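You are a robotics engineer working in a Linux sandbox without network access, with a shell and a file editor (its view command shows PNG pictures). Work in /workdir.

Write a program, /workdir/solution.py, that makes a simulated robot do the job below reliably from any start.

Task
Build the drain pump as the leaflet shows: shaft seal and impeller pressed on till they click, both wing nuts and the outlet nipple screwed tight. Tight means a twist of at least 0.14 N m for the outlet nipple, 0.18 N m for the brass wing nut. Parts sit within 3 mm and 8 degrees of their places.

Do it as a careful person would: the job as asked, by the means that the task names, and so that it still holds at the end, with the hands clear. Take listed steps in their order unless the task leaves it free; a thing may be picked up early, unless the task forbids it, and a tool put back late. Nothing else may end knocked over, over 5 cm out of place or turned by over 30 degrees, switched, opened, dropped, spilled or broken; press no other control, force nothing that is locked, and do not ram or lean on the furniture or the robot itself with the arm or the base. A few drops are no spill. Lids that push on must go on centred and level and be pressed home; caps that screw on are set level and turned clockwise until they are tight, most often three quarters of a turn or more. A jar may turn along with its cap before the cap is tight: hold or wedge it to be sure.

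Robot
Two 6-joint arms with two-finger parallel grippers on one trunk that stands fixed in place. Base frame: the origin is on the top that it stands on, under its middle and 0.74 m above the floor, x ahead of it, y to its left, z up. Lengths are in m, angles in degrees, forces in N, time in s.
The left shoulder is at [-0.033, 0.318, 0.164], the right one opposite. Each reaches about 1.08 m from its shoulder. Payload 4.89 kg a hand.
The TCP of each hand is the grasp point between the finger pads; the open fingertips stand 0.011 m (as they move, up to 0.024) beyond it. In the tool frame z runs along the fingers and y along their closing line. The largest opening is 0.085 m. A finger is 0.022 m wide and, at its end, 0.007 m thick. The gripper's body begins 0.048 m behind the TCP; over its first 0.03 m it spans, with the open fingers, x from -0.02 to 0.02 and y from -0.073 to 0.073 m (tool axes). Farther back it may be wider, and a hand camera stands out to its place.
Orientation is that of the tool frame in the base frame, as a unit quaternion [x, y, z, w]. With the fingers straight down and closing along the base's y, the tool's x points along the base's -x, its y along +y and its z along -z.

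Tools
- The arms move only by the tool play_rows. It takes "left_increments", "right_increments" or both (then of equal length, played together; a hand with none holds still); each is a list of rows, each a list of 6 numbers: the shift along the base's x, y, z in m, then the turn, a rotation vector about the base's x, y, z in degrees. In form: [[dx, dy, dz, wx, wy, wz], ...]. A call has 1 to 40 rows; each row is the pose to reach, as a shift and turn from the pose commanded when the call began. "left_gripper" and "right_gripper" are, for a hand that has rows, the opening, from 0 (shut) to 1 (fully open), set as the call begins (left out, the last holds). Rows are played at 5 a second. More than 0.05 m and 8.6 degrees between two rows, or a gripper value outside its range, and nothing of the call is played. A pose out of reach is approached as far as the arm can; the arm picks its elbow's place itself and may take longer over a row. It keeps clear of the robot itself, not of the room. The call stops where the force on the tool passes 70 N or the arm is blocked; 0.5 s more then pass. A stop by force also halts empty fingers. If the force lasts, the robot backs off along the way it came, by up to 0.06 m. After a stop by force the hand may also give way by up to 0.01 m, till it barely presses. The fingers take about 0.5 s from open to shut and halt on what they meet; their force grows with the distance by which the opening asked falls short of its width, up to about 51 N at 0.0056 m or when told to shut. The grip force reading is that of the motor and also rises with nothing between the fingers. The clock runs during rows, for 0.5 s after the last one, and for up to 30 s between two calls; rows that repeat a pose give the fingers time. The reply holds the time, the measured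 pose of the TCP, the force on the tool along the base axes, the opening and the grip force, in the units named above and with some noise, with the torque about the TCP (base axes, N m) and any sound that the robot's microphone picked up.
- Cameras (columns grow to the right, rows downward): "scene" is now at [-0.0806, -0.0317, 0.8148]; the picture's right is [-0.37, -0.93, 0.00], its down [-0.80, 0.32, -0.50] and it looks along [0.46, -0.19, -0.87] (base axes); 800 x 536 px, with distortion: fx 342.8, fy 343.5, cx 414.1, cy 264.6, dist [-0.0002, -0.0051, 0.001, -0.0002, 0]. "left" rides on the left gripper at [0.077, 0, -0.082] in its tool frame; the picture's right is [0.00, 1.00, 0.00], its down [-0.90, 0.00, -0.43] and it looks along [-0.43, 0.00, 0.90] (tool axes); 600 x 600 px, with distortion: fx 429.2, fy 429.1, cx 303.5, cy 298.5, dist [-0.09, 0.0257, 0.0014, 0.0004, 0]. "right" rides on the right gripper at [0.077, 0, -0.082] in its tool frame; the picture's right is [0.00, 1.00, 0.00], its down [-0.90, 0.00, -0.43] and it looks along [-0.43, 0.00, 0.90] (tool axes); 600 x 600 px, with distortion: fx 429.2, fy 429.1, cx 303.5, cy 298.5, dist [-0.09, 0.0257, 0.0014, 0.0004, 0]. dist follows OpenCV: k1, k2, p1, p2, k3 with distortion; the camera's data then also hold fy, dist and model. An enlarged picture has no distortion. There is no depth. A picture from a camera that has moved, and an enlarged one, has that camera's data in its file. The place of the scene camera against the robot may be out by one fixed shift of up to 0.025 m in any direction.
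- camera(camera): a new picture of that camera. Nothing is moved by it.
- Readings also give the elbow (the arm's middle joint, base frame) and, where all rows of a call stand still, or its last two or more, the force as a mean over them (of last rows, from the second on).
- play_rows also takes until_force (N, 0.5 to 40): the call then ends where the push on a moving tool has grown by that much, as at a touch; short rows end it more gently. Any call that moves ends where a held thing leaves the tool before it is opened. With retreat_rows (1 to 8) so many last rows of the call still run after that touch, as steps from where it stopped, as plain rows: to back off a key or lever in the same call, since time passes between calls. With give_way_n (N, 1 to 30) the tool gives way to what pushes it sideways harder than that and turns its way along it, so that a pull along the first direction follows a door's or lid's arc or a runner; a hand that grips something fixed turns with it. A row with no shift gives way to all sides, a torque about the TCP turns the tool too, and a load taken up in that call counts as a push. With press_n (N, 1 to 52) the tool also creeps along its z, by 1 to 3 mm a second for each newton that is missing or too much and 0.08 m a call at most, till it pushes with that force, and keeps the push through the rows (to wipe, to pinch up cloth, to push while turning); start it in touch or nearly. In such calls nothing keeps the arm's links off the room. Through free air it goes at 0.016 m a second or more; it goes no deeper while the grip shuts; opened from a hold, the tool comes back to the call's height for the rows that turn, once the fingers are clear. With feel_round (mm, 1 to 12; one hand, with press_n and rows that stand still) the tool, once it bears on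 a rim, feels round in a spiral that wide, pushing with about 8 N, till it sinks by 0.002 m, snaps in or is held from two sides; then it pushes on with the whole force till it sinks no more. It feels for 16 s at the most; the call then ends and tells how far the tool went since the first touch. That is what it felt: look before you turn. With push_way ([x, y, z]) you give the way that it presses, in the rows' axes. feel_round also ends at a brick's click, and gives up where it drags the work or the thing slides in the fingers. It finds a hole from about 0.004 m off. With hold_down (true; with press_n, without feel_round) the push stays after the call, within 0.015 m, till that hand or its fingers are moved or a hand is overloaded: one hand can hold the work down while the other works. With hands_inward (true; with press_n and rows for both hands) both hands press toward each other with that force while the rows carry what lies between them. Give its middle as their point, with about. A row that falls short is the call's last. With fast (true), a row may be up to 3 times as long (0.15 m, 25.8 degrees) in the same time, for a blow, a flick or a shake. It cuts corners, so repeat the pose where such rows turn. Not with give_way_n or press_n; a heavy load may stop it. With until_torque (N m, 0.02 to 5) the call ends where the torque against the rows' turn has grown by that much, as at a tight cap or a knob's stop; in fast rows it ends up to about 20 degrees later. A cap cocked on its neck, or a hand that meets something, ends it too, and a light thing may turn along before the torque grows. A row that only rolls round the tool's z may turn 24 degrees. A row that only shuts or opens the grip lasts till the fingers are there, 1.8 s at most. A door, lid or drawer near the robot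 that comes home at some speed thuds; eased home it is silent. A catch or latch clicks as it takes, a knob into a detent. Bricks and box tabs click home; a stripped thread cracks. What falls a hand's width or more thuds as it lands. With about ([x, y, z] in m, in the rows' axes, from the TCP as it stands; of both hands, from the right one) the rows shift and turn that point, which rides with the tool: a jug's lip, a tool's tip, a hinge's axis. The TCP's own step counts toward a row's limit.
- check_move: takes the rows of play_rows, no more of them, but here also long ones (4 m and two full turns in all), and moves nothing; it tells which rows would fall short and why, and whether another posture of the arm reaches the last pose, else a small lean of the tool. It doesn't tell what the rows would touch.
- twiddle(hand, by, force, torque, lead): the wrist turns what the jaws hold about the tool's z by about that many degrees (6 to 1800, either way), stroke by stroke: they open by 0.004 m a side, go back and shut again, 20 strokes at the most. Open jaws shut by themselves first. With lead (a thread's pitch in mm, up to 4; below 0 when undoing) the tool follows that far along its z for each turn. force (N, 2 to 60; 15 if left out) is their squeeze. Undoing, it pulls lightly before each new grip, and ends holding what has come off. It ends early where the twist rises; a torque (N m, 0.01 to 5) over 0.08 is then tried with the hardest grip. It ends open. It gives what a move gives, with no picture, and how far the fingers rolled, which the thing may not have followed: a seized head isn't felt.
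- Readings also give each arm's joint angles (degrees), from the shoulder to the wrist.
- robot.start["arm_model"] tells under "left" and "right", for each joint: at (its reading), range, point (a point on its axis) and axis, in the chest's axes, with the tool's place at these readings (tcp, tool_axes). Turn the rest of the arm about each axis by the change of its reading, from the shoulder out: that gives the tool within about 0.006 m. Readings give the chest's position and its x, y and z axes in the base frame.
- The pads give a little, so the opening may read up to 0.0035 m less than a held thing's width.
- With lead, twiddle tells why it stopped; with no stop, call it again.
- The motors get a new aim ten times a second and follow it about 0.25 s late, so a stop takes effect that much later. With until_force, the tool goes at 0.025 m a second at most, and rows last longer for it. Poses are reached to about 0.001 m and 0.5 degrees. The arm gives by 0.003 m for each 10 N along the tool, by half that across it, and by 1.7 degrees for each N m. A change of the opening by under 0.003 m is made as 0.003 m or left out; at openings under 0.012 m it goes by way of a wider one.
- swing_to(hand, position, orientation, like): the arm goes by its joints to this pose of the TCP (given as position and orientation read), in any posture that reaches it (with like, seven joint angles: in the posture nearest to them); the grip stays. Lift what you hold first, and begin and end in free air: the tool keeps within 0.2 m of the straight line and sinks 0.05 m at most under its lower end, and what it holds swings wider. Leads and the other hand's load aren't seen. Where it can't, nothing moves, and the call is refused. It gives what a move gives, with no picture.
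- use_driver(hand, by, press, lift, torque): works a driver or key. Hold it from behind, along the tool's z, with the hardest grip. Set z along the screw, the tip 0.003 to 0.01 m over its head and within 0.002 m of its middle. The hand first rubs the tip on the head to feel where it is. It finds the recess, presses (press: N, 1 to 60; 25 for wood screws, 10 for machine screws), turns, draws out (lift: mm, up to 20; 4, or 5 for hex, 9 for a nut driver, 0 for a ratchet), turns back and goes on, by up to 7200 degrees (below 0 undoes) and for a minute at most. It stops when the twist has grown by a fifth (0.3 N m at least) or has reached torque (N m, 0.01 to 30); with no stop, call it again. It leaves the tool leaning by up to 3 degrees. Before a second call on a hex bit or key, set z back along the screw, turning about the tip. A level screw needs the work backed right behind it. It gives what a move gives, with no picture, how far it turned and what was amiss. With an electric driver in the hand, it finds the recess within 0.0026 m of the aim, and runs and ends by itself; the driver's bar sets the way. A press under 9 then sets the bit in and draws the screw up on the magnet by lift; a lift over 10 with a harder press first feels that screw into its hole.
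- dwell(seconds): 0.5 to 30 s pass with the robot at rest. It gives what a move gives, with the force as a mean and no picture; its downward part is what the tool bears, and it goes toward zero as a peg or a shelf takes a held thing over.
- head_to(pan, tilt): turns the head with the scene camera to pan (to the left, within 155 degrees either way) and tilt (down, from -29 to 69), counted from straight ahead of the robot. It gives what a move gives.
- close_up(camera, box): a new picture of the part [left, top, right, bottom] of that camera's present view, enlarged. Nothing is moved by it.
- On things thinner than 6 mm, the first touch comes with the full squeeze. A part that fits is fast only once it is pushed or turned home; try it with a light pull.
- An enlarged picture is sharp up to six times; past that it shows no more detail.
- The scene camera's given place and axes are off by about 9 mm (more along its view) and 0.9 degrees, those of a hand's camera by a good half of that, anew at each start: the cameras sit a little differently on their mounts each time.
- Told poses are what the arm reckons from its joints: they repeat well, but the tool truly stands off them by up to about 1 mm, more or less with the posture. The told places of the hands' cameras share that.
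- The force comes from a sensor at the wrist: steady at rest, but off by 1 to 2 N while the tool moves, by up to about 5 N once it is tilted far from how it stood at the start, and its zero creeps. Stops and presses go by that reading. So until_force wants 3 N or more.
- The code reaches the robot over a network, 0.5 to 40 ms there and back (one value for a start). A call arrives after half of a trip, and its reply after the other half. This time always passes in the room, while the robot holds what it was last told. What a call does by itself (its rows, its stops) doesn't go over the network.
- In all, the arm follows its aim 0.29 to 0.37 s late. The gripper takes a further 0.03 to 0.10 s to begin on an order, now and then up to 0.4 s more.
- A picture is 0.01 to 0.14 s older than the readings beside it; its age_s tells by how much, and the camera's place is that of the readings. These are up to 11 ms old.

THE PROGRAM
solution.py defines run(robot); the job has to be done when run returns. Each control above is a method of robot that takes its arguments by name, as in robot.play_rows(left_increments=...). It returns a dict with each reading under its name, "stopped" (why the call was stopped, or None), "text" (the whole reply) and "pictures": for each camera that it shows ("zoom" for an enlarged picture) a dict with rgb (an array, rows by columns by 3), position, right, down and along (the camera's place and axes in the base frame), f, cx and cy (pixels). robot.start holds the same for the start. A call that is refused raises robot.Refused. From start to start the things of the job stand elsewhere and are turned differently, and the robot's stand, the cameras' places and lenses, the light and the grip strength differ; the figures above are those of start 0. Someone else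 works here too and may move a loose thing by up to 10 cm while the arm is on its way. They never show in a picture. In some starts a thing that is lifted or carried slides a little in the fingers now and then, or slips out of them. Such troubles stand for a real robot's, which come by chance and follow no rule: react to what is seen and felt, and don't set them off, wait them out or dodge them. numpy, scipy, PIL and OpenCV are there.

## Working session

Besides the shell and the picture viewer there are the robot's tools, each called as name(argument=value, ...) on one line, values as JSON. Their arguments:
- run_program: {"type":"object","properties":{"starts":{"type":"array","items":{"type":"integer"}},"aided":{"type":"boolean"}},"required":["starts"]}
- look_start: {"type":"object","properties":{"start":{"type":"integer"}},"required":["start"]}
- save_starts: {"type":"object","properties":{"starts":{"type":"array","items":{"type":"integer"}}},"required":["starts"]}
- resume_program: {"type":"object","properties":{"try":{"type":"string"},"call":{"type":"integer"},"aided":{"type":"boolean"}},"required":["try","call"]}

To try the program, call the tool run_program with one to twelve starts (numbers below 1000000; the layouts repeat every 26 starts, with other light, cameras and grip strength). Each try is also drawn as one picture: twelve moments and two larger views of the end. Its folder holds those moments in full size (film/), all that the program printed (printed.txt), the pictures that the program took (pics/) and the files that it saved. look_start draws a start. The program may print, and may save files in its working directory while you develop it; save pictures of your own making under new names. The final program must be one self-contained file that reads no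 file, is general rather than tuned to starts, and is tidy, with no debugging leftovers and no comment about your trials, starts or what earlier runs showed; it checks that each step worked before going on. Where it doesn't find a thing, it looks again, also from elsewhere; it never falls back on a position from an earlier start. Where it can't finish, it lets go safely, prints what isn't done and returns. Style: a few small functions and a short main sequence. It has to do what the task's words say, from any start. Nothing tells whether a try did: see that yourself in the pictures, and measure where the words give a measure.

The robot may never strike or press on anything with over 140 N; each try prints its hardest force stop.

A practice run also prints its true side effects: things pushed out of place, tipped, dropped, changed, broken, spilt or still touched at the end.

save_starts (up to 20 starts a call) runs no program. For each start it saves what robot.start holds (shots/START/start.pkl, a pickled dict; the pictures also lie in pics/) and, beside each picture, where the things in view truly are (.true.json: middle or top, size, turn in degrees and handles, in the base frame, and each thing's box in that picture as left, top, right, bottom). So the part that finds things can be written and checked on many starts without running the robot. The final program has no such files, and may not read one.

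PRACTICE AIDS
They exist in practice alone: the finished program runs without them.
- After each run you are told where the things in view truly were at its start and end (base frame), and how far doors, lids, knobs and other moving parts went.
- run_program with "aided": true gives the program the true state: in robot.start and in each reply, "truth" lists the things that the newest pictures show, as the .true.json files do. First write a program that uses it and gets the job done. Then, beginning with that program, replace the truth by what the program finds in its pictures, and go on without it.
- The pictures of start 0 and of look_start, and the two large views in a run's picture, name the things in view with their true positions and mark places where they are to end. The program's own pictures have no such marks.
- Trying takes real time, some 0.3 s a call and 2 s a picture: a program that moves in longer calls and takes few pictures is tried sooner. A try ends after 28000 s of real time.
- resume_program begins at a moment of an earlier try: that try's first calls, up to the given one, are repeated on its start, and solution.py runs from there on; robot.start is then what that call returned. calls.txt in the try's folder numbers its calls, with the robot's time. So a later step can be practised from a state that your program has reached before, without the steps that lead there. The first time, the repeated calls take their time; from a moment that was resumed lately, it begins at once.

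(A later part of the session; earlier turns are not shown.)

```bash
cd /workdir && cat src/e_arm.py src/f_plan.py
```

```text
# ---------------------------------------------------------------- driving an arm

class Arm:
    def __init__(self, robot, hand):
        self.robot, self.hand, self.reply = robot, hand, robot.start
        self.mount, self.calibrated, self.clicks = np.zeros(6), False, 0
        self.held, self.hold = None, None
        self.first_turn, self.missed = self.joints[0], []

    def reading(self, name):
        return np.array(self.reply[f'{self.hand}_{name}'])

    @property
    def pose(self):
        return frame(self.reading('position'), Rotation.from_quat(self.reading('orientation')).as_rotvec(degrees=True))

    @property
    def joints(self):
        return np.delete(self.reading('joint angles'), 2)

    @property
    def width(self):
        return float(self.reading('width'))

    @property
    def load(self):
        return NOTHING if self.held is None else self.held.at(self.hold).balls

    @property
    def balls(self):
        return body(self.hand, self.joints, self.width, self.load)[0]

    def play(self, rows, width=None, **options):
        """Plays rows; tells why they were stopped, if they were."""
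        options[f'{self.hand}_increments'] = np.asarray(rows, float).tolist()
        if width is not None:
            options[f'{self.hand}_gripper'] = float(np.clip(width / OPEN, 0, 1))
        self.reply = self.robot.play_rows(**options)
        self.clicks += bool(re.search('heard:.*(snap|click)', self.reply['text']))
        if self.held:
            self.held.pose = self.pose @ self.hold
        return self.reply['stopped']

    def grip(self, width):
        self.play(np.zeros((3, 6)), width)

    def shift(self, row, step=0.02, **options):
        """Goes straight by a shift and turn, in rows of the given length."""
        count = min(int(max(norm(row[:3]) / step, norm(row[3:]) / 7)) + 1, 39)
        return self.play(np.minimum(np.arange(1, count + 2) / count, 1)[:, None] * row, **options)

    def lift(self, height, step=0.02, **options):
        return self.shift(np.array([0, 0, height, 0, 0, 0]), step, **options)

    def line(self, goal, step=0.02, **options):
        return self.shift(difference(self.pose, goal), step, **options)

    def follow(self, path, width=None):
        """Goes through rows of joint angles that lie close together."""
        tools = links(self.hand, path)[-1]
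        steps = np.array([difference(a, b) for a, b in zip(tools, tools[1:])])
        effort = np.r_[0, np.cumsum(np.max([norm(steps[:, :3], axis=1) / 0.038, norm(steps[:, 3:], axis=1) / 7,
                                            abs(np.diff(path, axis=0))[:, :3].max(1) / 5], 0))]
        marks = np.linspace(0, effort[-1], int(effort[-1]) + 2)[1:]
        rows = links(self.hand, np.transpose([np.interp([*marks, marks[-1]], effort, angles) for angles in path.T]))[-1]
        for chunk in np.array_split(rows, len(rows) // 24 + 1):
            if self.play(difference(self.pose, chunk), width):
                raise Trouble(f'the {self.hand} arm was stopped on its way: {self.reply["stopped"]}')

    def expect(self, goal):
        """Checks that the tool got to a pose, and notes it if not."""
        if not alike(self.pose, goal, 0.004, 3):
            self.missed.append(goal)
            raise Trouble(f'the {self.hand} hand did not get where it should')

    def zoom(self, point=None, radius=None):
        """A picture from the hand's camera, enlarged to a radius round a point if one is given."""
        box = np.array([0, 0, 600, 600])
        if point is not None:
            offset = carry(inv(self.pose), point) - CAMERA
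            depth = offset @ SIGHT
            pixel = 300 + 429 * np.array([offset[1], offset @ np.cross(SIGHT, (0, 1, 0))]) / depth
            half = np.clip(429 * radius / depth, 55, 300)
            middle = np.clip(pixel, half, 600 - half)
            box = np.r_[middle - half, middle + half]
        return self.robot.close_up(camera=self.hand, box=[int(b) for b in box])['pictures']['zoom']

# ---------------------------------------------------------------- keeping clear of everything

TRANSIT = 0.2
CHANCE = np.random.default_rng(0)
HEAD_DOUBT, HAND_DOUBT, CLOSE_DOUBT = 0.05, 0.012, 0.002
GROUND = np.array(list(itertools.product(np.arange(-0.4, 0.9, 0.03), np.arange(-0.9, 0.9, 0.03), [0])))


class Bench:
    """The two arms, and what is known of the things on the table."""

    def __init__(self, robot):
        self.robot, self.builder, self.helper = robot, Arm(robot, 'right'), Arm(robot, 'left')
        self.things, self.pump, self.screws, self.ground = [], None, {}, None
        self.loose = {name: kind.count for name, kind in KINDS.items()}
        self.glances = np.zeros(len(GROUND))

    def other(self, arm):
        return self.helper if arm is self.builder else self.builder

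    def named(self, name):
        return [thing for thing in self.things if thing.name == name]

    def in_front(self, points):
        """Which points lie on the stretch of table that the leaflet faces, where the work is laid out."""
        across, ahead = carry(inv(self.named('leaflet')[0].pose), points).T[:2]
        return (abs(across - 0.05) < 0.58) & (abs(ahead + 0.24) < 0.36) & ((abs(across) > 0.2) | (ahead < -0.05))

    def look(self, arm, point=None, radius=None):
        balls = np.vstack([MAST, arm.balls[:FIRST_WRIST], self.other(arm).balls])
        return View(arm.zoom(point, radius), arm.mount, balls, arm.pose, arm.width)

    def supposing(self, thing, *moved):
        """The bench as it would be with a thing taken away, or moved."""
        future = copy.copy(self)
        future.things = [other for other in self.things if other is not thing] + list(moved)
        return future


def thing_gaps(thing, balls):
    """The gap between each ball and a thing, whose solids count as reaching down to the table."""
    x, y, half_x, half_y, r, _, top = thing.shape.solids.T
    u, v, w = np.moveaxis(carry(inv(thing.pose), balls[..., :3]), -1, 0)[..., None]
    flat = np.hypot(np.maximum(abs(u - x) - half_x, 0), np.maximum(abs(v - y) - half_y, 0)) - r - thing.doubt
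    return np.hypot(np.maximum(flat, 0), np.maximum(w - top, 0)).min(-1) - balls[..., 3]


def ball_gaps(balls, others):
    """The gap between each ball and the nearest of the others."""
    gaps = cdist(balls.reshape(-1, 4)[:, :3], others[:, :3]) - others[:, 3]
    return gaps.min(1).reshape(balls.shape[:-1]) - balls[..., 3]


def leeway(balls, things, spare=()):
    """The room that each ball of an arm has beyond its margin to the mast, its own arm, the table and the things.

    The pads and the load may touch the things in spare."""
    gaps = ball_gaps(balls, MAST) - 0.008
    outer, inner = balls[:, FIRST_WRIST:, None], balls[:, None, :FIRST_ELBOW]
    own = norm(outer[..., :3] - inner[..., :3], axis=3) - outer[..., 3] - inner[..., 3] - 0.03
    gaps[:, FIRST_WRIST:] = np.minimum(gaps[:, FIRST_WRIST:], own.min(2))
    part = slice(FIRST_SHOULDER, FIRST_PAD)
    gaps[:, part] = np.minimum(gaps[:, part], balls[:, part, 2] - balls[:, part, 3])
    for thing in things:
        part = slice(FIRST_SHOULDER, FIRST_PAD if thing in spare else None)
        gaps[:, part] = np.minimum(gaps[:, part], thing_gaps(thing, balls[:, part]) - 0.005)
    return gaps


def between(start, goal):
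    return np.linspace(start, goal, int((abs(goal - start) / (1.5, 1.5, 1.5, 3, 3, 5)).max()) + 2)


def shortest(nodes, free):
    """The shortest way from the first row of joint angles to the second, over others, along free legs; or None."""
    costs, checked = cdist(*[nodes * (1, 1, 1, 0.5, 0.5, 0.5)] * 2, 'chebyshev') + 5, set()
    for _ in range(150):
        lengths, before = dijkstra(costs, indices=1, return_predecessors=True)
        if np.isinf(lengths[0]):
            break
        legs = [(0, before[0])]
        while legs[-1][1] != 1:
            legs.append((legs[-1][1], before[legs[-1][1]]))
        for i, j in sorted(set(legs) - checked):
            if not free(between(nodes[i], nodes[j])).all():
                costs[i, j] = costs[j, i] = np.inf
                break
            checked.add((i, j))
        else:
            return np.vstack([between(nodes[i], nodes[j]) for i, j in legs])
    return None


def route(bench, arm, goal, width):
    """Rows of joint angles that lead an arm to a goal at transit height or above, clear of everything."""
    start, other = arm.joints, bench.other(arm).balls

    def room(joints):
        balls = body(arm.hand, joints, width, arm.load)
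        gaps = np.minimum(leeway(balls, bench.things), ball_gaps(balls, other) - 0.03)
        return np.c_[gaps, links(arm.hand, joints)[-1][:, 2, 3] - TRANSIT + 0.01]

    least, ends = np.minimum(room([start, goal]).min(0), 0) - MM, links(arm.hand, [start, goal])[-1]
    raised = joints_for(arm.hand, [rise(up) @ end for end in ends for up in (0.07, 0.15, 0.23)])
    upright_ones = [posture(turn, roll, radius, height) for turn in (start[0], goal[0]) for roll in (start[5], goal[5])
                    for radius, height in ((0.27, 0.3), (0.3, 0.42), (0.38, 0.25), (0.45, 0.42), (0.55, 0.3), (0.65, 0.42))]
    for count in (0, 12, 30):
        scattered = np.repeat([start, goal], count, 0) + CHANCE.normal(0, (12, 15, 15, 20, 15, 25), (2 * count, 6))
        nodes = np.vstack([start, goal, raised, upright_ones, np.clip(scattered, *LIMITS.T)])
        path = shortest(nodes[(room(nodes) > least).all(1)], lambda joints: room(joints) > least)
        if path is not None:
            return path
    arm.missed.append(ends[1])
    raise Trouble(f'the {arm.hand} arm has no free way')


def backed(pose, height=TRANSIT):
    """A tool pose drawn back along the fingers till it is at least so high."""
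    return pose @ rise(max(height - pose[2, 3], 0) / pose[2, 2])


def travel(bench, arm, goal, width=None):
    """Takes the tool to a pose: back to transit height, across, and in along the fingers."""
    step = difference(arm.pose, goal)
    if norm(step[:2]) > 0.02 or norm(step[3:]) > 20 or abs(joints_for(arm.hand, goal)[0, 5] - arm.joints[5]) > 30:
        if arm.pose[2, 3] < TRANSIT - 0.005 and arm.line(backed(arm.pose), 0.03):
            raise Trouble(f'the {arm.hand} hand was stopped on its way up')
        way_in = joints_for(arm.hand, [backed(goal, height) for height in np.linspace(TRANSIT, 0, 21)])
        arm.follow(np.vstack([route(bench, arm, way_in[0], width or arm.width), way_in]), width)
    elif arm.line(goal, 0.03, width=width):
        raise Trouble(f'the {arm.hand} hand met something')
    arm.expect(goal)


def turn_range(bench, arm):
    """How far an arm may turn on its foot: the helper stays over the table, and the builder's shoulder,
    which sweeps low, keeps off the motor, and stands still till that is located."""
    now = arm.joints[0]
    motors = [thing for thing in bench.named('motor') if thing.doubt < HEAD_DOUBT]
    if arm is bench.helper:
        return min(arm.first_turn, -30), 130
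    if bench.loose['motor'] > len(motors):
        return now - 2, now + 2
    turns = now + np.arange(-330, 331, 2)
    shoulders = body(arm.hand, np.outer(turns, np.eye(6)[0]))[:, FIRST_SHOULDER:FIRST_UPPER]
    gaps = np.min([np.ones(len(turns))] + [thing_gaps(thing, shoulders).min(1) for thing in motors], 0)
    blocked = turns[gaps < min(0.005, gaps[len(turns) // 2])]
    return max([-168, *blocked[blocked < now] + 2]), min([168, *blocked[blocked > now] - 2])


def waiting_places(bench, arm):
    """Joint angles at which an arm may wait, with their costs: as it stands, or drawn in and turned aside."""
    now, (low, high) = arm.joints[0], turn_range(bench, arm)
    turns = np.unique(np.clip(np.r_[now, -150:151:15], low, high))
    joints = np.array([posture(turn, 0, 0.33, 0.42) for turn in turns])
    balls = body(arm.hand, joints, arm.width, arm.load)
    clear = leeway(balls, bench.things)[:, FIRST_UPPER + 2:].min(1) > 0
    clear &= ball_gaps(balls, bench.other(arm).balls).min(1) > 0.03
    outward = np.maximum(min(arm.first_turn, -75) - turns, 0)
    return [(0.0, arm.joints), *zip((0.3 + abs(turns - now) / 300 + outward / 40)[clear], joints[clear])]


class Plan(NamedTuple):
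    cost: float
    arm: Arm
    poses: np.ndarray
    wait: np.ndarray


def choose(bench, arm, options, costs=0, width=OPEN, load=NOTHING, spare=()):
    """The cheapest option (a row of tool poses) that an arm can take, with the other arm's waiting place; or None."""
    options, other = np.array(options), bench.other(arm)
    joints = joints_for(arm.hand, options).reshape(len(options), -1, 6)
    costs = costs + (abs(joints[:, 0] - arm.joints) / (200, 200, 200, 400, 400, 400)).max(1) + 0 * joints.sum((1, 2))
    costs += 5 * sum(alike(pose, options[:, -1], 0.1, 20) for pose in arm.missed)
    low, high = turn_range(bench, arm)
    costs[((joints[..., 0] < low) | (joints[..., 0] > high)).any(1)] = np.nan
    order, places = np.argsort(costs)[:np.isfinite(costs).sum()], None
    for batch in (order[k:k + 36] for k in range(0, len(order), 36)):
        balls = body(arm.hand, joints[batch].reshape(-1, 6), width, load)
        room = leeway(balls, bench.things, spare).reshape(len(batch), -1).min(1)
        if room.max() < 0:
            continue
        batch, balls, room = batch[room >= 0], balls.reshape(len(batch), -1, 4)[room >= 0], room[room >= 0]
        places, plans = places or waiting_places(bench, other), []
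        for cost, wait in places:
            there = body(other.hand, wait, other.width, other.load)[0]
            inner, outer = (ball_gaps(balls, part).min(1) - 0.03 for part in np.split(there, [FIRST_UPPER + 4]))
            tight = np.interp(np.minimum(room, inner), (0, 0.015, 0.06), (1.2, 0.3, 0)) + 8 * np.maximum(0.15 - outer, 0)
            totals = np.where(np.minimum(inner, outer) > 0, costs[batch] + cost + tight, np.inf)
            plans.append(Plan(totals.min(), arm, options[batch[totals.argmin()]], wait))
        best = min(plans, key=lambda plan: plan.cost)
        if np.isfinite(best.cost):
            return best
    return None


def make_way(bench, plan):
    """Sends the other arm to the plan's waiting place."""
    other = bench.other(plan.arm)
    if abs(plan.wait - other.joints).max() > 1:
        travel(bench, other, links(other.hand, plan.wait)[-1][0])


def wake(arm):
    """Lifts a hand over everything, and unfolds an arm that stands bent over backward."""
    if arm.lift(0.39 - arm.pose[2, 3]):
        raise Trouble(f'the {arm.hand} hand could not rise')
    if not abs(joints_for(arm.hand, arm.pose)[0] - arm.joints).max() < 5:
        joints = posture(arm.joints[0], arm.joints[5], 0.25, 0.42)
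        pose = links(arm.hand, joints)[-1][0]
        arm.reply = arm.robot.swing_to(hand=arm.hand, position=pose[:3, 3].tolist(), like=np.insert(joints, 2, 0).tolist(),
                                       orientation=Rotation.from_matrix(pose[:3, :3]).as_quat().tolist())
```

```bash
cd /workdir && cat src/g_find.py src/h_hand.py
```

```text
# ---------------------------------------------------------------- finding the things

def enter(bench, found):
    """Notes a thing that was seen, unless it is known better already."""
    known = [thing for thing in bench.named(found.name) if thing is not bench.pump or found.kind is thing.kind]
    near = min(known, key=lambda thing: apart(thing.pose, found.pose), default=None)
    if near and apart(near.pose, found.pose) < 0.025 + 1.5 * abs(near.doubt - found.doubt):
        better = (found.doubt, -found.score) < (near.doubt, -near.score)
    elif len(known) < bench.loose[found.name]:
        return bench.things.append(found)
    else:
        near = min(known, key=lambda thing: thing.score, default=None)
        better = near and found.score > near.score and found.doubt <= near.doubt
    if better:
        near.pose, near.doubt, near.score = found.pose, found.doubt, found.score


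def notice(bench, view, doubt):
    """Notes all the things that a wide view shows."""
    eye = view.camera[:3, 3]
    shown = view.shows(GROUND) & (norm(GROUND - eye, axis=1) < 1.45 * eye[2]) & bench.in_front(GROUND)
    bench.glances += shown * (1 if doubt < HEAD_DOUBT else 0.2)
    if shown.sum() < 10:
        return
    area = np.array([GROUND[shown].min(0) - 0.03, GROUND[shown].max(0) + 0.03])[:, :2]
    for kind in KINDS.values():
        if kind.name == 'motor' and bench.pump:
            kind = bench.pump.kind
        if not (kind.circles and bench.loose[kind.name]):
            continue
        for thing in sightings(view, kind, area):
            foot = np.r_[thing.pose[:3, 3], 0]
            free = kind.name in ('ring', 'ball') or all(thing_gaps(other, foot) > 0 for other in view.screens)
            if free and bench.in_front(foot[:3]):
                view.screens.append(thing.at(thing.pose))
                thing.doubt = doubt if norm(foot[:3] - eye) < 1.4 * eye[2] else HEAD_DOUBT
                enter(bench, thing)


def head_view(bench, box):
    balls = np.vstack([MAST, bench.builder.balls, bench.helper.balls])
    return View(bench.robot.close_up(camera='scene', box=box)['pictures']['zoom'], np.zeros(6), balls)


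def look_with_head(bench):
    """Turns the head till it sees the leaflet, and searches the table in front of that."""
    for tilt, pan in itertools.product((69, 55), (-20, 150, 60, -110)):
        bench.robot.head_to(pan=pan, tilt=tilt)
        leaflet = leaflet_in(head_view(bench, [0, 0, 800, 536]))
        if leaflet:
            break
    else:
        raise Trouble('found no leaflet')
    leaflet.doubt = HEAD_DOUBT
    enter(bench, leaflet)
    for x, y in itertools.product((110, 360), (70, 276)):
        view = head_view(bench, [x, y, x + 330, y + 260])
        view.screens = [Thing(leaflet.kind, leaflet.pose)]
        notice(bench, view, HEAD_DOUBT)


def look_with_hand(bench, arm):
    """Searches what a hand's camera shows."""
    view = bench.look(arm)
    for known in bench.named('leaflet'):
        leaflet = known.doubt > HAND_DOUBT and len(view.outline(known)[0]) > 60 and leaflet_in(view, known)
        if leaflet:
            known.pose, known.doubt = leaflet.pose, HAND_DOUBT
        view.screens.append(Thing(known.kind, known.pose))
    notice(bench, view, HAND_DOUBT)


def viewpoint(bench, arm, thing, distance, avoid=()):
    """A plan to point a hand's camera at a thing, from another side than the poses in avoid."""
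    yaws = [yaw for yaw in range(0, 360, 15)
            if all(norm(difference(pose, spin(yaw) @ DOWN)[3:]) > 65 for pose in avoid)]
    tilts, aim = (0, 15, -15, 30, -28), frame(-CAMERA - SIGHT * distance)
    options = [frame(thing.middle) @ spin(yaw) @ DOWN @ frame(turn=(0, -tilt, 0)) @ aim for yaw in yaws for tilt in tilts]
    sight = np.pad(CAMERA + np.arange(0.05, distance - 0.06, 0.02)[:, None] * SIGHT, ((0, 0), (0, 1)))
    return yaws and choose(bench, arm, [[backed(pose), pose] for pose in options], np.tile(np.abs(tilts), len(yaws)) / 30,
                           arm.width if arm.held else OPEN, np.vstack([sight, arm.load]), [thing])


def go(bench, plan, pose, width=None):
    make_way(bench, plan)
    travel(bench, plan.arm, pose, None if plan.arm.held else width)


def visit(bench, thing):
    """Searches round a thing's supposed place with the hand that gets there best."""
    for distance in (0.42, 0.33, 0.5):
        plans = [viewpoint(bench, arm, thing, distance) for arm in (bench.builder, bench.helper)]
        plans = [(plan.cost + (plan.arm is bench.helper), k) + (plan,) for k, plan in enumerate(plans) if plan]
        if plans:
            plan = min(plans)[-1]
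            go(bench, plan, plan.poses[-1], OPEN)
            return look_with_hand(bench, plan.arm)


def missing(bench):
    return [name for name, count in bench.loose.items() if name not in ('leaflet', 'board') and len(bench.named(name)) < count]


def survey(bench, hint=None):
    """Looks about, first near the hint, till every part is found and has been seen from a hand."""
    for _ in range(40):
        vague = sorted((t for t in bench.things if t.doubt > HAND_DOUBT), key=lambda t: t.name not in ('motor', 'leaflet'))
        if vague and 'motor' not in missing(bench):
            visit(bench, vague[0])
            if vague[0].doubt > HAND_DOUBT and vague[0].name == 'leaflet':
                vague[0].doubt = HAND_DOUBT
            elif vague[0].doubt > HAND_DOUBT:
                bench.things.remove(vague[0])
        elif missing(bench):
            middle = carry(bench.named('leaflet')[0].pose, np.array([0, -0.3, 0])) if hint is None else hint
            open_ground = bench.in_front(GROUND) & (cdist(GROUND[:, :2], FEET).min(1) > 0.09)
            spot = GROUND[np.where(open_ground, bench.glances + 2 * norm(GROUND - middle, axis=1), np.inf).argmin()]
            visit(bench, Thing(KINDS['ball'], frame(spot)))
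            bench.glances += 0.5 * (norm(GROUND - spot, axis=1) < 0.07)
        else:
            return
    raise Trouble('found no ' + ' or '.join(missing(bench)))


def lose(bench, thing):
    """Forgets where a thing was, and searches for it again."""
    if thing in bench.things:
        bench.things.remove(thing)
    bench.glances[:] = 0
    survey(bench, thing.pose[:3, 3] * (1, 1, 0))


# ---------------------------------------------------------------- measuring from close by

FINE = (2, 1.5, 1, 0.7, 0.5, 0.4)


def track(views, thing, reach, turns=(0,), freedom=STANDING):
    """Measures a thing that lies within reach of its supposed place; tells whether it is there."""
    trial, view = thing.at(thing.pose), views[-1]
    slide(view, trial, reach, turns, blur=max(round(MM * view.f / norm(thing.middle - view.camera[:3, 3])), 1.5))
    found = fit(views, trial, FINE, freedom) > 0.42
    if found:
        thing.pose, thing.doubt = trial.pose, CLOSE_DOUBT
    return found


def align(views, thing):
    """Finds the views' mount, and the place of the thing that they show; gives the share of edges that then match."""
    points, start, seen = thing.shape.edges[::8, :3], thing.pose, []
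    for view in views:
        trial = thing.at(start)
        matches(view, trial, 0.03, (-4, 0, 4))
        seen.append(view.project(carry(trial.pose, points)))

    def misses(x):
        views[0].mount[:], thing.pose = x[:6] * (MM, MM, MM, 0.1, 0.1, 0.1), displaced(start, np.r_[x[6:8] * MM, 0, 0, 0, x[8]])
        return np.r_[np.ravel([view.project(carry(thing.pose, points)) for view in views] - np.array(seen)) / 20, x[:6] / 6]

    misses(least_squares(misses, np.zeros(9)).x)
    return fit(views, thing, (4, 3, 2, 1.5, 1, 1, 0.7, 0.5, 0.5), STANDING, (0.01, 0.01, 0.01, 1, 1, 1))


def viewpoints(bench, arm, thing):
    """Plans, one at a time, to see a thing from four sides."""
    poses = []
    for distance in (0.26, 0.2, 0.26, 0.2):
        plan = viewpoint(bench, arm, thing, distance, poses) or viewpoint(bench, arm, thing, 0.32, poses)
        if plan:
            poses.append(plan.poses[-1])
            yield plan


def calibrate(bench, arm):
    """Finds how a hand's camera sits on its mount, by looking at one thing from several sides."""
    for thing in (thing for name in ('motor', 'housing', 'board', 'impeller', 'nipple') for thing in bench.named(name)):
        if len(list(viewpoints(bench, arm, thing))) < 3:
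            continue
        views, trial = [], thing.at(thing.pose)
        for plan in viewpoints(bench, arm, thing):
            go(bench, plan, plan.poses[-1], OPEN)
            views.append(bench.look(arm, thing.middle, thing.shape.radius + 0.025))
        arm.calibrated = len(views) > 2 and align(views, trial) > 0.55
        if arm.calibrated:
            thing.pose, thing.doubt = trial.pose, CLOSE_DOUBT
            return
        arm.mount[:] = 0
    raise Trouble(f'the {arm.hand} camera could not be set right')


def holds_on(bench, arm):
    """Measures how the held thing sits in the fingers; tells whether it is still there."""
    thing, axes = arm.held, arm.pose[:3, :3]
    views = [bench.look(arm, thing.middle, thing.shape.radius + 0.008)]
    for drop, reaches in ((0, FINE), (3, (3,) + FINE), (7, (3,) + FINE)):
        trial = thing.at(rise(-drop * MM) @ thing.pose)
        if fit(views, trial, reaches, (0.0015, 0.0007, 0.003, 2, 5, 4), axes=axes) > 0.5:
            if lean(trial.pose) < 1.5:
                trial.pose = upright(trial.pose)
                fit(views, trial, FINE[-3:], (0.001, 0.001, 0.001, 0, 0, 2))
            thing.pose, arm.hold = trial.pose, inv(arm.pose) @ trial.pose
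            return True
    return False


# ---------------------------------------------------------------- picking up and setting down

class Grip(NamedTuple):
    """In mm: the fingertips' height over the foot, the width between the pads, the opening on the way in,
    how much less than the width is asked, and how far the TCP is from the axis. turns: where the pads may lie."""
    tips: float
    width: float
    opening: float
    squeeze: float = 99
    aside: float = 0
    turns: tuple = tuple(range(0, 360, 15))


GRIPS = {'motor': Grip(66.5, 46.7, 68, turns=(0, 180)), 'seal': Grip(4, 20, 34, squeeze=1.5),
         'impeller': Grip(1, 41.6, 56, turns=tuple(range(30, 360, 60))), 'ring': Grip(0.6, 6.7, 22, aside=25.5),
         'housing': Grip(36, 30.1, 46), 'nut': Grip(2, 14.4, 28, turns=(0, 180, 15, -15, 165, 195)),
         'ball': Grip(3, 16, 30, squeeze=1.5), 'nipple': Grip(18, 17.8, 32)}
UPRIGHT, TILTS = (0,), (0, 12, -12, 24, -24, 35, -35, 45, -45)


def grasp(name, turn=0, tilt=0):
    """The tool's pose on a part; tilted, it leans about the closing line with its lower corner kept at height."""
    grip = GRIPS[name]
    return (spin(turn) @ frame((0, grip.aside * MM, (grip.tips + 6 * abs(np.sin(np.radians(tilt)))) * MM)) @ DOWN
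            @ frame(turn=(0, tilt, 0)) @ frame((5 * MM * np.sign(tilt), 0, -fingertips(grip.width * MM))))


def grasp_plan(bench, arm, thing, tilts, roughly=False):
    """A plan to grasp a thing; roughly, the small things round it are left out till they are seen from close by."""
    grip = GRIPS[thing.name]
    grasps = np.array([grasp(thing.name, turn, tilt) for turn in grip.turns for tilt in tilts])
    costs = np.array([abs(tilt) / 20 + (thing.name == 'nut' and turn % 180 > 0) for turn in grip.turns for tilt in tilts])
    if thing.name == 'housing' and bench.pump and arm is bench.builder:
        costs += np.nan_to_num(abs(joints_for(arm.hand, bench.pump.pose @ rise(0.08) @ grasps)[:, 5]) / 200, nan=9)
    foot = np.r_[thing.pose[:3, 3], 0]
    spare = [other for other in bench.things if other is thing or other.name == 'board' and thing_gaps(other, foot) < 0.012
             or roughly and other.doubt > CLOSE_DOUBT and other.name != 'leaflet']
    return choose(bench, arm, [[backed(pose), pose] for pose in thing.pose @ grasps], costs, grip.opening * MM, spare=spare)


def look_over(bench, plan, thing):
    """Hovers over a thing and measures it and its neighbours; gives the view of it."""
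    arm, period = plan.arm, thing.kind.period
    go(bench, plan, plan.poses[-1] @ rise(-0.09), GRIPS[thing.name].opening * MM)
    wide = bench.look(arm)
    for other in bench.things:
        if other.doubt > CLOSE_DOUBT and other.name not in ('leaflet', thing.name) and apart(other.pose, thing.pose) < 0.15:
            track([wide], other, 0.015, (-5, 0, 5))
    view = bench.look(arm, thing.middle, thing.shape.radius + 0.025)
    if not track([view], thing, 0.022, range(0, period or 1, 5)):
        lose(bench, thing)
        raise Trouble(f'the {thing.name} was not where it had been seen')
    return view


def take(bench, plan, thing, tilts):
    """Picks a thing up after a look from above and one from just over it."""
    arm, grip = plan.arm, GRIPS[thing.name]
    views = [look_over(bench, plan, thing)]
    plan = grasp_plan(bench, arm, thing, tilts)
    if not plan:
        raise Trouble(f'there is no room for the fingers round the {thing.name}')
    on_thing = inv(thing.pose) @ plan.poses[-1]
    over = (thing.shape.solids[:, 6].max() + (9 - grip.tips) * MM) / -on_thing[2, 2]
    go(bench, plan, plan.poses[-1] @ rise(-over), grip.opening * MM)
    views.append(bench.look(arm, thing.middle, thing.shape.radius + 0.01))
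    raised = any(thing_gaps(board, np.r_[thing.pose[:3, 3], 0]) < 0.01 for board in bench.named('board'))
    if not track(views, thing, 0.004, freedom=(0.02, 0.02, 0.01 * (raised and thing.name != 'ring'), 0, 0, 20)):
        raise Trouble(f'the {thing.name} was not under the hand')
    goal = thing.pose @ on_thing
    if arm.line(goal @ rise(-3 * MM), 0.005, until_force=8) or arm.line(goal):
        raise Trouble(f'the fingers met something at the {thing.name}')
    arm.expect(goal)
    arm.grip((grip.width - grip.squeeze) * MM)
    if abs(arm.width - grip.width * MM) > 3 * MM:
        arm.grip(grip.opening * MM)
        raise Trouble(f'the fingers missed the {thing.name}')
    bench.things.remove(thing)
    bench.loose[thing.name] -= 1
    arm.held, arm.hold = thing, inv(on_thing)
    arm.line(arm.pose @ rise(-0.05), 0.01)
    if not holds_on(bench, arm):
        raise Trouble(f'the {thing.name} slipped from the fingers')


def release(arm):
    """Opens the fingers and draws them back; gives the thing that they held."""
    thing, arm.held = arm.held, None
    arm.grip(GRIPS[thing.name].opening * MM)
    arm.line(arm.pose @ rise(-0.05), 0.012)
    return thing


def lower(arm, height, force=5):
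    """Lowers the held thing till it bears on something, to 3 mm under a height at most."""
    return arm.lift(height - 3 * MM - arm.held.pose[2, 3], 0.0025, until_force=force)


def free_spots(bench, thing):
    """Poses on the table where a thing has room, first those that are roomy, near and handy for the builder."""
    others = [other for other in bench.things if other is not thing]
    turns = (0, 45, -45, 90) if thing.name == 'motor' else (0,)
    spots = np.array([frame(place) @ spin(heading(thing.pose) + turn) for place in bench.ground for turn in turns])
    edges = np.vstack([np.zeros(3), thing.shape.edges[::6, :3]]) * (1, 1, 0)
    balls = np.pad(edges @ spots[:, :3, :3].transpose(0, 2, 1) + spots[:, None, :3, 3], ((0, 0), (0, 0), (0, 1)))
    room = np.min([ball_gaps(balls, np.c_[FEET, (0, 0, 0), (0.12, 0.11, 0.11)])]
                  + [thing_gaps(other, balls) - 0.03 * (other is bench.pump) for other in others], axis=(0, 2))
    reach = norm(spots[:, :2, 3] - SHOULDER['right'][:2], axis=1)
    costs = (60 * np.maximum(abs(reach - 0.46) - 0.17, 0) + 40 * np.maximum(0.06 - room, 0)
             + 2 * norm(spots[:, :3, 3] - thing.pose[:3, 3], axis=1) + np.tile(np.abs(turns), len(bench.ground)) / 200)
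    return spots[room > 0.008][np.argsort(costs[room > 0.008])]


def landings(bench, arm, thing, hold):
    """Plans to set a thing down on the free spots that an arm reaches, the best first."""
    turns = np.array([spin(turn) for turn in range(0, 360, 180 if thing.name == 'motor' else 30)]) @ inv(hold)
    for spot in free_spots(bench, thing):
        if np.isfinite(joints_for(arm.hand, spot @ turns)).any():
            plan = choose(bench.supposing(thing), arm, [[backed(pose), pose] for pose in spot @ turns], 0,
                          GRIPS[thing.name].opening * MM, thing.at(hold).balls)
            if plan:
                yield plan


def suits(bench, thing):
    """Whether the builder can work on a thing where it stands: grasp a part upright, turn its hand over the motor."""
    if thing.name != 'motor':
        return grasp_plan(bench, bench.builder, thing, UPRIGHT, roughly=True) is not None
    pump = thing.at(thing.pose)
    pump.shape = FINISHED
    places = [thing.pose @ frame((x * MM, y * MM, 0.15)) for x, y in ((0, 0), (-STUD, 0), (STUD, 0), (0, OUTLET))]
    poses = np.array([place @ spin(turn) @ DOWN for place in places for turn in range(0, 360, 30)])
    rolls = joints_for('right', poses)[:, 5]
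    return (norm(thing.pose[:2, 3] - SHOULDER['right'][:2]) > 0.255 and np.isnan(rolls).sum() <= len(places)
            and choose(bench.supposing(thing, pump), bench.builder, [poses[np.isfinite(rolls)]], 0, 0.04, spare=[pump]) is not None)


def landing(bench, arm, thing, hold):
    """The best plan to set a thing down, and whether the builder can then work on it."""
    first = None
    for plan in itertools.islice(landings(bench, arm, thing, hold), 12):
        moved, first = thing.at(plan.poses[-1] @ hold), first or plan
        if suits(bench.supposing(thing, moved), moved):
            return plan, True
    return first, False


def set_down(bench, arm):
    """Sets what a hand holds on a free spot of the table."""
    plan, _ = landing(bench, arm, arm.held, arm.hold)
    if not plan:
        raise Trouble(f'there is no free spot for the {arm.held.name}')
    spot = upright(plan.poses[-1] @ arm.hold)
    go(bench, plan, rise(0.025) @ plan.poses[-1])
    if not holds_on(bench, arm):
        raise Trouble(f'the {arm.held.name} slipped from the fingers')
    arm.line(rise(0.008) @ spot @ inv(arm.hold))
    lower(arm, 0)
    thing = release(arm)
    thing.pose = upright(frame((0, 0, -thing.pose[2, 3])) @ thing.pose)
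    bench.things.append(thing)
    bench.loose[thing.name] += 1


def relocate(bench, thing):
    """Carries a thing to where the builder can work on it, or else nearer to there."""
    tilts, choices = TILTS[:3] if thing.name == 'motor' else TILTS, []
    for arm in (bench.builder, bench.helper):
        plan = grasp_plan(bench, arm, thing, tilts, roughly=True)
        end, good = landing(bench, arm, thing, inv(plan.poses[-1]) @ thing.pose) if plan else (None, False)
        if end:
            choices.append((not good, plan.cost + (arm is bench.helper), len(choices), plan))
    if not choices:
        raise Trouble(f'neither hand can move the {thing.name}')
    plan = min(choices)[-1]
    if not plan.arm.calibrated:
        return calibrate(bench, plan.arm)
    take(bench, plan, thing, tilts)
    set_down(bench, plan.arm)


def make_handy(bench, name):
    """Gives a thing of this name, standing where the builder can work on it."""
    for _ in range(6):
        survey(bench)
        things = sorted(bench.named(name), key=lambda thing: apart(thing.pose, bench.builder.pose))
        handy = next((thing for thing in things if suits(bench, thing)), None)
        if not handy:
            relocate(bench, things[0])
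        elif bench.builder.calibrated:
            return handy
        else:
            calibrate(bench, bench.builder)
    raise Trouble(f'the {name} could not be brought within reach')


def fetch(bench, name):
    """Gets a part upright into the builder's hand."""
    if bench.builder.held is None:
        part = make_handy(bench, name)
        take(bench, grasp_plan(bench, bench.builder, part, UPRIGHT, roughly=True), part, UPRIGHT)
```

```bash
cd /workdir && cat src/i_build.py src/x_dbg.py src/y.py
```

```text
# ---------------------------------------------------------------- putting parts on the pump

SEAL_SEAT, IMPELLER_SEAT, RING_SEAT, HOUSING_SEAT = (0, 0, 71), (0, 0, 83), (0, 0, 65.5), (0, 0, 71.2)
NUT_SEATS, BALL_SEAT, NIPPLE_SEAT = ((-STUD, 0, 102.4), (STUD, 0, 102.4)), (0, OUTLET, 96), (0, OUTLET, 103)
SHAFT_TOP, STUD_TOP, OUTLET_TOP = 93.7, 111, 113.2
ANY_TURN = range(0, 360, 10)


def on_pump(bench, seat, height=None):
    """The pose of a seat (mm in the motor's frame), or of the place at another height over it."""
    return bench.pump.pose @ frame(np.array([*seat[:2], seat[2] if height is None else height]) * MM)


def sees_pump(bench, seat, reach):
    """Measures the pump from the builder's hand, most closely round a seat; tells whether it is there."""
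    arm, pump = bench.builder, bench.pump
    views = [bench.look(arm, on_pump(bench, seat)[:3, 3], 0.045), bench.look(arm)]
    for view in views:
        view.screens = [arm.held] if arm.held else []
    return track(views, pump, reach, (-6, -3, 0, 3, 6))


def hover(bench, seat, hold, turns, roll=None, width=None):
    """Goes high over a seat, with the wrist near a roll if one is given, and finds the pump; gives the turn taken."""
    arm = bench.builder
    for _ in range(3):
        high = on_pump(bench, seat, bench.pump.shape.solids[:, 6].max() / MM + 15)
        poses = np.array([high @ spin(turn) @ inv(hold) for turn in turns])
        costs = 0 if roll is None else abs(joints_for(arm.hand, poses)[:, 5] - roll) / 10
        plan = choose(bench, arm, [[backed(pose), pose] for pose in poses], costs, width or arm.width, arm.load, [bench.pump])
        if not plan:
            raise Trouble('the hand cannot get over the pump')
        go(bench, plan, plan.poses[-1], width)
        if arm.held and not holds_on(bench, arm):
            raise Trouble(f'the {arm.held.name} slipped from the fingers')
        if sees_pump(bench, seat, 0.015):
            return heading(inv(high) @ plan.poses[-1] @ hold)
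        lose(bench, bench.pump)
        bench.pump = bench.named('motor')[0]
    raise Trouble('the pump could not be measured')


def line_up(bench, seat, entry, turns=ANY_TURN, roll=None):
    """Brings the held part level over its seat, just above the height at which it first touches."""
    arm = bench.builder
    turn = spin(hover(bench, seat, arm.hold, turns, roll))
    arm.line(on_pump(bench, seat, entry + 8) @ turn @ inv(arm.hold))
    if not (holds_on(bench, arm) and sees_pump(bench, seat, 0.002)):
        raise Trouble(f'the {arm.held.name} could not be lined up')
    arm.line(on_pump(bench, seat, entry + 2.5) @ turn @ inv(arm.hold))


def sink(arm, height, force=5):
    """Lowers the held part to rest at a height (mm), feeling round for the hole if it stands on the rim."""
    lower(arm, height * MM, force)
    if arm.held.pose[2, 3] > (height + 6) * MM:
        arm.play(np.zeros((4, 6)), press_n=8, feel_round=3)
        arm.lift(3 * MM)
        lower(arm, height * MM, force)
    if arm.held.pose[2, 3] > (height + 2.5) * MM:
        raise Trouble(f'the {arm.held.name} does not go down to its seat')


def add(bench, part, seat):
    """Makes a part a piece of the pump; one whose turn is not fixed counts as a plain post."""
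    pump, kind, shape = bench.pump, part.kind, part.shape
    if kind.period in (60, 180):
        shape = Shape(solids=[post(shape.radius / MM, 0, shape.solids[:, 6].max() / MM)])
    pump.shape = pump.shape.plus(shape, np.array(seat) * MM)
    pump.kind = pump.kind._replace(shape=pump.shape)
    if part.name in ('impeller', 'housing'):
        skin, *circles = ((radius, height + seat[2]) for radius, height in (kind.skin, *kind.circles))
        pump.kind = pump.kind._replace(circles=circles, skin=skin, tint=kind.tint)


def sits(bench, part, seat):
    """Whether a part that was let go is seen on its seat."""
    part.pose = on_pump(bench, seat)
    view = bench.look(bench.builder, part.middle, part.shape.radius + 0.01)
    view.screens = [bench.pump]
    share = fit([view], part, FINE, (0.001, 0.001, 0.002, 3, 3, 0))
    return share > 0.5 and norm(difference(on_pump(bench, seat), part.pose)[:3]) < 2.5 * MM and lean(part.pose) < 4


def stand_motor(bench):
    bench.pump = make_handy(bench, 'motor')


def lay_on_shaft(bench, name, seat):
    fetch(bench, name)
    bench.builder.clicks = 0
    line_up(bench, seat, SHAFT_TOP)
    sink(bench.builder, seat[2] + 1)
    add(bench, release(bench.builder), seat)


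def press_home(bench, seat, height):
    """Presses on a part of this height (mm) on the shaft, with the fingers astride the shaft, till it clicks."""
    arm, width = bench.builder, 0.009
    tips = inv(rise(fingertips(width)) @ DOWN)
    turn = spin(hover(bench, seat, tips, ANY_TURN, width=width))
    arm.line(on_pump(bench, seat, max(seat[2] + height, SHAFT_TOP) + 6) @ turn @ inv(tips))
    arm.lift((seat[2] + height - 3) * MM - (arm.pose @ tips)[2, 3], 0.0025, until_force=5)
    for force in (25, 38, 52):
        arm.play(np.zeros((8, 6)), press_n=force)
        if arm.clicks:
            break
    arm.lift(0.04)
    if not arm.clicks:
        raise Trouble('there was no click')


def lay_ring(bench):
    """Lets the ring down over the impeller, held by its wall with the fingers away from the studs."""
    arm = bench.builder
    fetch(bench, 'ring')
    level = heading(inv(arm.hold) @ DOWN)
    line_up(bench, RING_SEAT, 95, (-level, 180 - level))
    ring = release(arm)
    if not sits(bench, ring, RING_SEAT):
        raise Trouble('the ring does not lie round the boss')
    add(bench, ring, RING_SEAT)


def lay_housing(bench):
    fetch(bench, 'housing')
    line_up(bench, HOUSING_SEAT, STUD_TOP, (0,))
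    sink(bench.builder, HOUSING_SEAT[2], force=10)
    add(bench, release(bench.builder), HOUSING_SEAT)


def lay_ball(bench):
    arm = bench.builder
    fetch(bench, 'ball')
    line_up(bench, BALL_SEAT, OUTLET_TOP)
    lower(arm, (OUTLET_TOP - GRIPS['ball'].tips) * MM, force=4)
    ball = release(arm)
    if not sits(bench, ball, BALL_SEAT):
        raise Trouble('the ball does not lie in the outlet')
    add(bench, ball, BALL_SEAT)


# ---------------------------------------------------------------- screwing

class Thread(NamedTuple):
    """Heights and pitch in mm; twist (N m): what it is tightened to; stiffness: how fast that may grow (N m a degree)."""
    entry: float
    start: float
    pitch: float
    twist: float
    stiffness: float
    opening: float


THREADS = {'nut': Thread(STUD_TOP, 108.5, 1, 0.27, 0.006, 0.04), 'nipple': Thread(OUTLET_TOP + 1, 114, 4, 0.22, 0.03, 0.032)}
FIRST_STROKE, LEAN_ON = 310, 4 * MM


def turning(degrees, step, depth=0.0):
    """Rows that turn the tool clockwise by so much, at a depth under where it stands."""
    angles = np.linspace(0, degrees, int(np.ceil(abs(degrees) / step)) + 1)[1:]
    return np.c_[np.zeros((len(angles), 2)), 0 * angles - depth, np.zeros((len(angles), 2)), -angles]


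def upward_force(arm):
    arm.play(np.zeros((3, 6)))
    return arm.reading('wrist_force')[2]


def start_thread(bench, name, seat):
    """Sets a part on its thread and turns it till a light pull shows that it has caught."""
    arm, thread = bench.builder, THREADS[name]
    fetch(bench, name)
    line_up(bench, seat, thread.entry, roll=-160)
    free = upward_force(arm)
    sink(arm, thread.start)
    rows = turning(FIRST_STROKE, 8.2, 2 * MM)
    rows[:, 2] += rows[:, 5] / 360 * (thread.pitch + 0.7) * MM
    arm.play(np.vstack([(0, 0, -2 * MM, 0, 0, 0), rows]), about=(arm.held.pose - arm.pose)[:3, 3].tolist())
    arm.lift(4.5 * MM)
    if upward_force(arm) > free - 3:
        raise Trouble(f'the {name} did not catch its thread')
    arm.lift(-2 * MM)
    part = release(arm)
    part.turned = FIRST_STROKE
    bench.screws[seat] = part
    add(bench, part, seat)


def get_round(bench, seat):
    """Puts the open fingers round the part on a thread, with room for the wrist to turn."""
    arm, part = bench.builder, bench.screws[seat]
    thread, on_part = THREADS[part.name], grasp(part.name)
    now = heading(inv(bench.pump.pose) @ part.pose)
    turn = hover(bench, seat, inv(on_part), now + np.arange(0, 360, part.kind.period or 15), -110, thread.opening)
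    part.pose = on_pump(bench, seat, part.pose[2, 3] / MM) @ spin(turn)
    if not track([bench.look(arm, part.middle, 0.03)], part, 0.001, range(-12, 13, 4), (0.0003, 0.0003, 0.002, 0, 0, 10)):
        raise Trouble(f'the {part.name} is not on its thread')
    goal = on_pump(bench, seat, part.pose[2, 3] / MM) @ spin(heading(inv(bench.pump.pose) @ part.pose)) @ on_part
    if arm.line(rise(3 * MM) @ goal, 0.005, until_force=8) or arm.line(goal):
        raise Trouble(f'the fingers met something at the {part.name}')
    return part


def run_down(bench, seat, degrees):
    """Spins a part down its thread by half turns, till it has turned so far in all or begins to resist."""
    arm = bench.builder
    part = get_round(bench, seat)
    thread = THREADS[part.name]
    while True:
        by, before = min(degrees - part.turned, 180), arm.pose
        end = (0, 0, -thread.pitch * MM * by / 360, 0, 0, -by)
        rows = np.vstack([np.zeros((3, 6)), (0, 0, -LEAN_ON, 0, 0, 0), turning(by, 22.5, LEAN_ON), end, end])
        stopped = arm.play(rows, 0, until_torque=0.2)
        part.turned += (heading(before) - heading(arm.pose) + 90) % 360 - 90
        part.pose = arm.pose @ inv(grasp(part.name))
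        if stopped or part.turned > degrees - 10:
            break
        arm.play(np.vstack([np.zeros((3, 6)), turning(-180, 22.5)]), thread.opening)
    arm.grip(thread.opening)
    arm.lift(0.05)


def tighten(bench, seat, most):
    """Turns a part on, by so many degrees at most, leaning on it so that the pump stays; tells whether it is tight."""
    arm = bench.builder
    part = get_round(bench, seat)
    thread, turned, twist = THREADS[part.name], 0, 0.05
    upward_force(arm)
    free = arm.reading('ft_torque')[2]
    arm.grip(0)
    arm.lift(-LEAN_ON - MM)
    while twist < thread.twist and turned < most:
        step = np.clip((thread.twist - twist) / thread.stiffness, 4, 30) if turned else 6
        rows = turning(step, 10)
        arm.play(np.vstack([rows, rows[-1], rows[-1], rows[-1]]))
        turned, twist = turned + step, arm.reading('ft_torque')[2] - free
    arm.play([(0, 0, LEAN_ON + MM, 0, 0, 1)] * 2)
    part.pose = arm.pose @ inv(grasp(part.name))
    arm.grip(thread.opening)
    arm.lift(0.05)
    return twist >= thread.twist


def tighten_nuts(bench):
    """Tightens the nuts by turns, so that the housing stays level, till both are tight."""
    tight = []
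    for seat in NUT_SEATS[::-1] * 8:
        tight.append(tighten(bench, seat, 120))
        if tight[-2:] == [True, True]:
            return
    raise Trouble('the wing nuts do not get tight')


def tighten_nipple(bench):
    if not any(tighten(bench, NIPPLE_SEAT, 200) for _ in range(4)):
        raise Trouble('the nipple does not get tight')


# ---------------------------------------------------------------- the job

def get_ready(bench):
    """Lifts the hands, finds all the parts, and notes the area of the table that they and the robot stand on."""
    for arm in (bench.builder, bench.helper):
        wake(arm)
    look_with_head(bench)
    for arm in (bench.builder, bench.helper):
        look_with_hand(bench, arm)
    survey(bench)
    feet = [thing.balls[thing.balls[:, 2] < 0.02, :2] for thing in bench.things]
    sides = ConvexHull(np.vstack([FEET, *feet])).equations
    bench.ground = GROUND[(GROUND[:, :2] @ sides[:, :2].T + sides[:, 2] < -0.02).all(1)]


def recover(bench):
    """Frees the hands after a step that failed: what they still hold is set down, what they lost is searched for."""
    for arm in (bench.builder, bench.helper):
        arm.line(backed(arm.pose), 0.012)
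        if arm.held and holds_on(bench, arm):
            set_down(bench, arm)
        elif arm.held:
            thing = release(arm)
            bench.loose[thing.name] += 1
            lose(bench, thing)


def attempt(bench, step, *details):
    """Does a step, trying again where it goes wrong."""
    for tries_left in reversed(range(5)):
        try:
            recover(bench)
            return step(bench, *details)
        except Trouble:
            if not tries_left:
                raise


STEPS = (('find the parts', get_ready),
         ('stand the motor ready', stand_motor),
         ('put the seal on', lay_on_shaft, 'seal', SEAL_SEAT),
         ('press the seal home', press_home, SEAL_SEAT, 12),
         ('put the impeller on', lay_on_shaft, 'impeller', IMPELLER_SEAT),
         ('press the impeller home', press_home, IMPELLER_SEAT, 13),
         ('lay the ring round the boss', lay_ring),
         ('put the housing on', lay_housing),
         ('start the first wing nut', start_thread, 'nut', NUT_SEATS[0]),
         ('run the first wing nut down', run_down, NUT_SEATS[0], 1870),
         ('start the second wing nut', start_thread, 'nut', NUT_SEATS[1]),
         ('run the second wing nut down', run_down, NUT_SEATS[1], 1870),
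         ('tighten the wing nuts', tighten_nuts),
         ('put the ball in', lay_ball),
         ('start the nipple', start_thread, 'nipple', NIPPLE_SEAT),
         ('run the nipple down', run_down, NIPPLE_SEAT, 800),
         ('tighten the nipple', tighten_nipple))


def run(robot):
    bench, steps = Bench(robot), list(STEPS)
    try:
        while steps:
            attempt(bench, *steps[0][1:])
            steps.pop(0)
    except (Trouble, robot.Refused) as trouble:
        print(f'Gave up: {trouble}. Not done: {"; ".join(step[0] for step in steps)}.')
    recover(bench)

import pickle,time,traceback
def overlay(view,*things,name=None):
    im=np.clip((view.rgb/255.)**0.7*255,0,255).astype(np.uint8).copy()
    for t in things:
        for u in view.outline(t)[1]: cv2.circle(im,(int(u[0]*8),int(u[1]*8)),8,(255,0,255),-1,cv2.LINE_AA,3)
    if name: cv2.imwrite(name+'.jpg',im[...,::-1])
    return im
def P(pose): return '(%.1f %.1f %.1f | %.1f lean %.1f)'%(*(pose[:3,3]*1000),heading(pose),min(lean(pose),180-lean(pose)))
class Spy:
    def __init__(s,r): s.r=r; s.start=r.start; s.Refused=r.Refused; s.truth=r.start.get('truth',[]); s.n=0; s.t=0; s.pics=0
    def __getattr__(s,k):
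        def f(**a):
            o=getattr(s.r,k)(**a); s.n+=1; s.t=o.get('clock',s.t); s.pics+=k=='close_up'
            if o.get('pictures') and 'truth' in o: s.truth=o['truth']
            return o
        return f
def say(arm,tag):
    r=arm.reply; s=r['text']; i=s.lower().find('heard')
    print('  %-9s #%d t=%.0f %s w=%.1f g=%.0f F=%s T=%s %s %s'%(tag,arm.robot.n,r['clock'],P(arm.pose),arm.width*1000,arm.reading('grip_force'),arm.reading('wrist_force'),arm.reading('ft_torque'),(r['stopped'] or '')[:100],s[i:i+60].split('\n')[0] if i>=0 else ''))
def inventory(bench):
    for t in bench.things: print('   inv',t.name,P(t.pose),'doubt %.3f score %.2f'%(t.doubt,t.score))
def run(robot):
    robot=Spy(robot); bench=Bench(robot)
    try: get_ready(bench)
    except Exception: traceback.print_exc()
    print('survey done t=%.0f pics=%d cpu=%.0f'%(robot.t,robot.pics,time.process_time())); inventory(bench)
    names=['foot']+['base']*5+['sh']*4+['upper']*12+['elbow']*4+['fore']*12+['w1']*4+['w2']*5+['w3']*5+['cam']*2+['kn']*2+['f1']*2+['f2']*2+['pad']*4
    R,Lf=bench.builder,bench.helper; out=[]
    cases=[('impeller',(.126,-.32),-23),('nipple',(.143,-.333),0),('nut',(.096,.016),97),('impeller',(.056,-.296),-48),('impeller',(.009,-.31),113),('seal',(.133,-.313),0),('ball',(-.111,-.006),0),('seal',(.075,.028),0)]
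    if robot.start['right_position'][0]>0.3 and abs(robot.start['right_position'][1]+.7793)<.001:
        travel(bench,Lf,links('left',posture(-20,0,.33,.42))[-1][0]); travel(bench,R,links('right',posture(20,0,.33,.42))[-1][0])
        for n,xy,yaw in cases:
            R.grip(GRIPS[n].opening*MM)
            for turn in range(0,360,30) if n!='nut' else (0,180,20,200,-20,160):
                for tilt in (0,24,-24,35,-35,45,-45):
                    G=frame((*xy,0),(0,0,yaw))@grasp(n,turn,tilt); q=joints_for('right',[backed(G),G])
                    if not np.isfinite(q).all(): continue
                    B=body('right',q[1],GRIPS[n].opening*MM)[0]
                    own=norm(B[38:,None,:3]-B[None,:22,:3],axis=2)-B[38:,None,3]-B[None,:22,3]; i,j=np.unravel_index(own.argmin(),own.shape); mg=ball_gaps(B,MAST)
                    if min(own.min(),mg.min()+.018)<0.005 or min(own.min(),mg.min()+.018)>0.04: continue
                    mid=posture(q[0,0],q[0,5],.38,.35)
                    path=links('right',np.vstack([np.linspace(R.joints,mid,6)[1:],q]))[-1]
                    t=robot.check_move(right_increments=difference(R.pose,path).tolist())['text']
                    out.append((n,xy,turn,tilt,own.min(),names[38+i],names[j],mg.min(),names[mg.argmin()],t,q[1]))
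        pickle.dump(out,open('probe.pkl','wb')); print(len(out))
```

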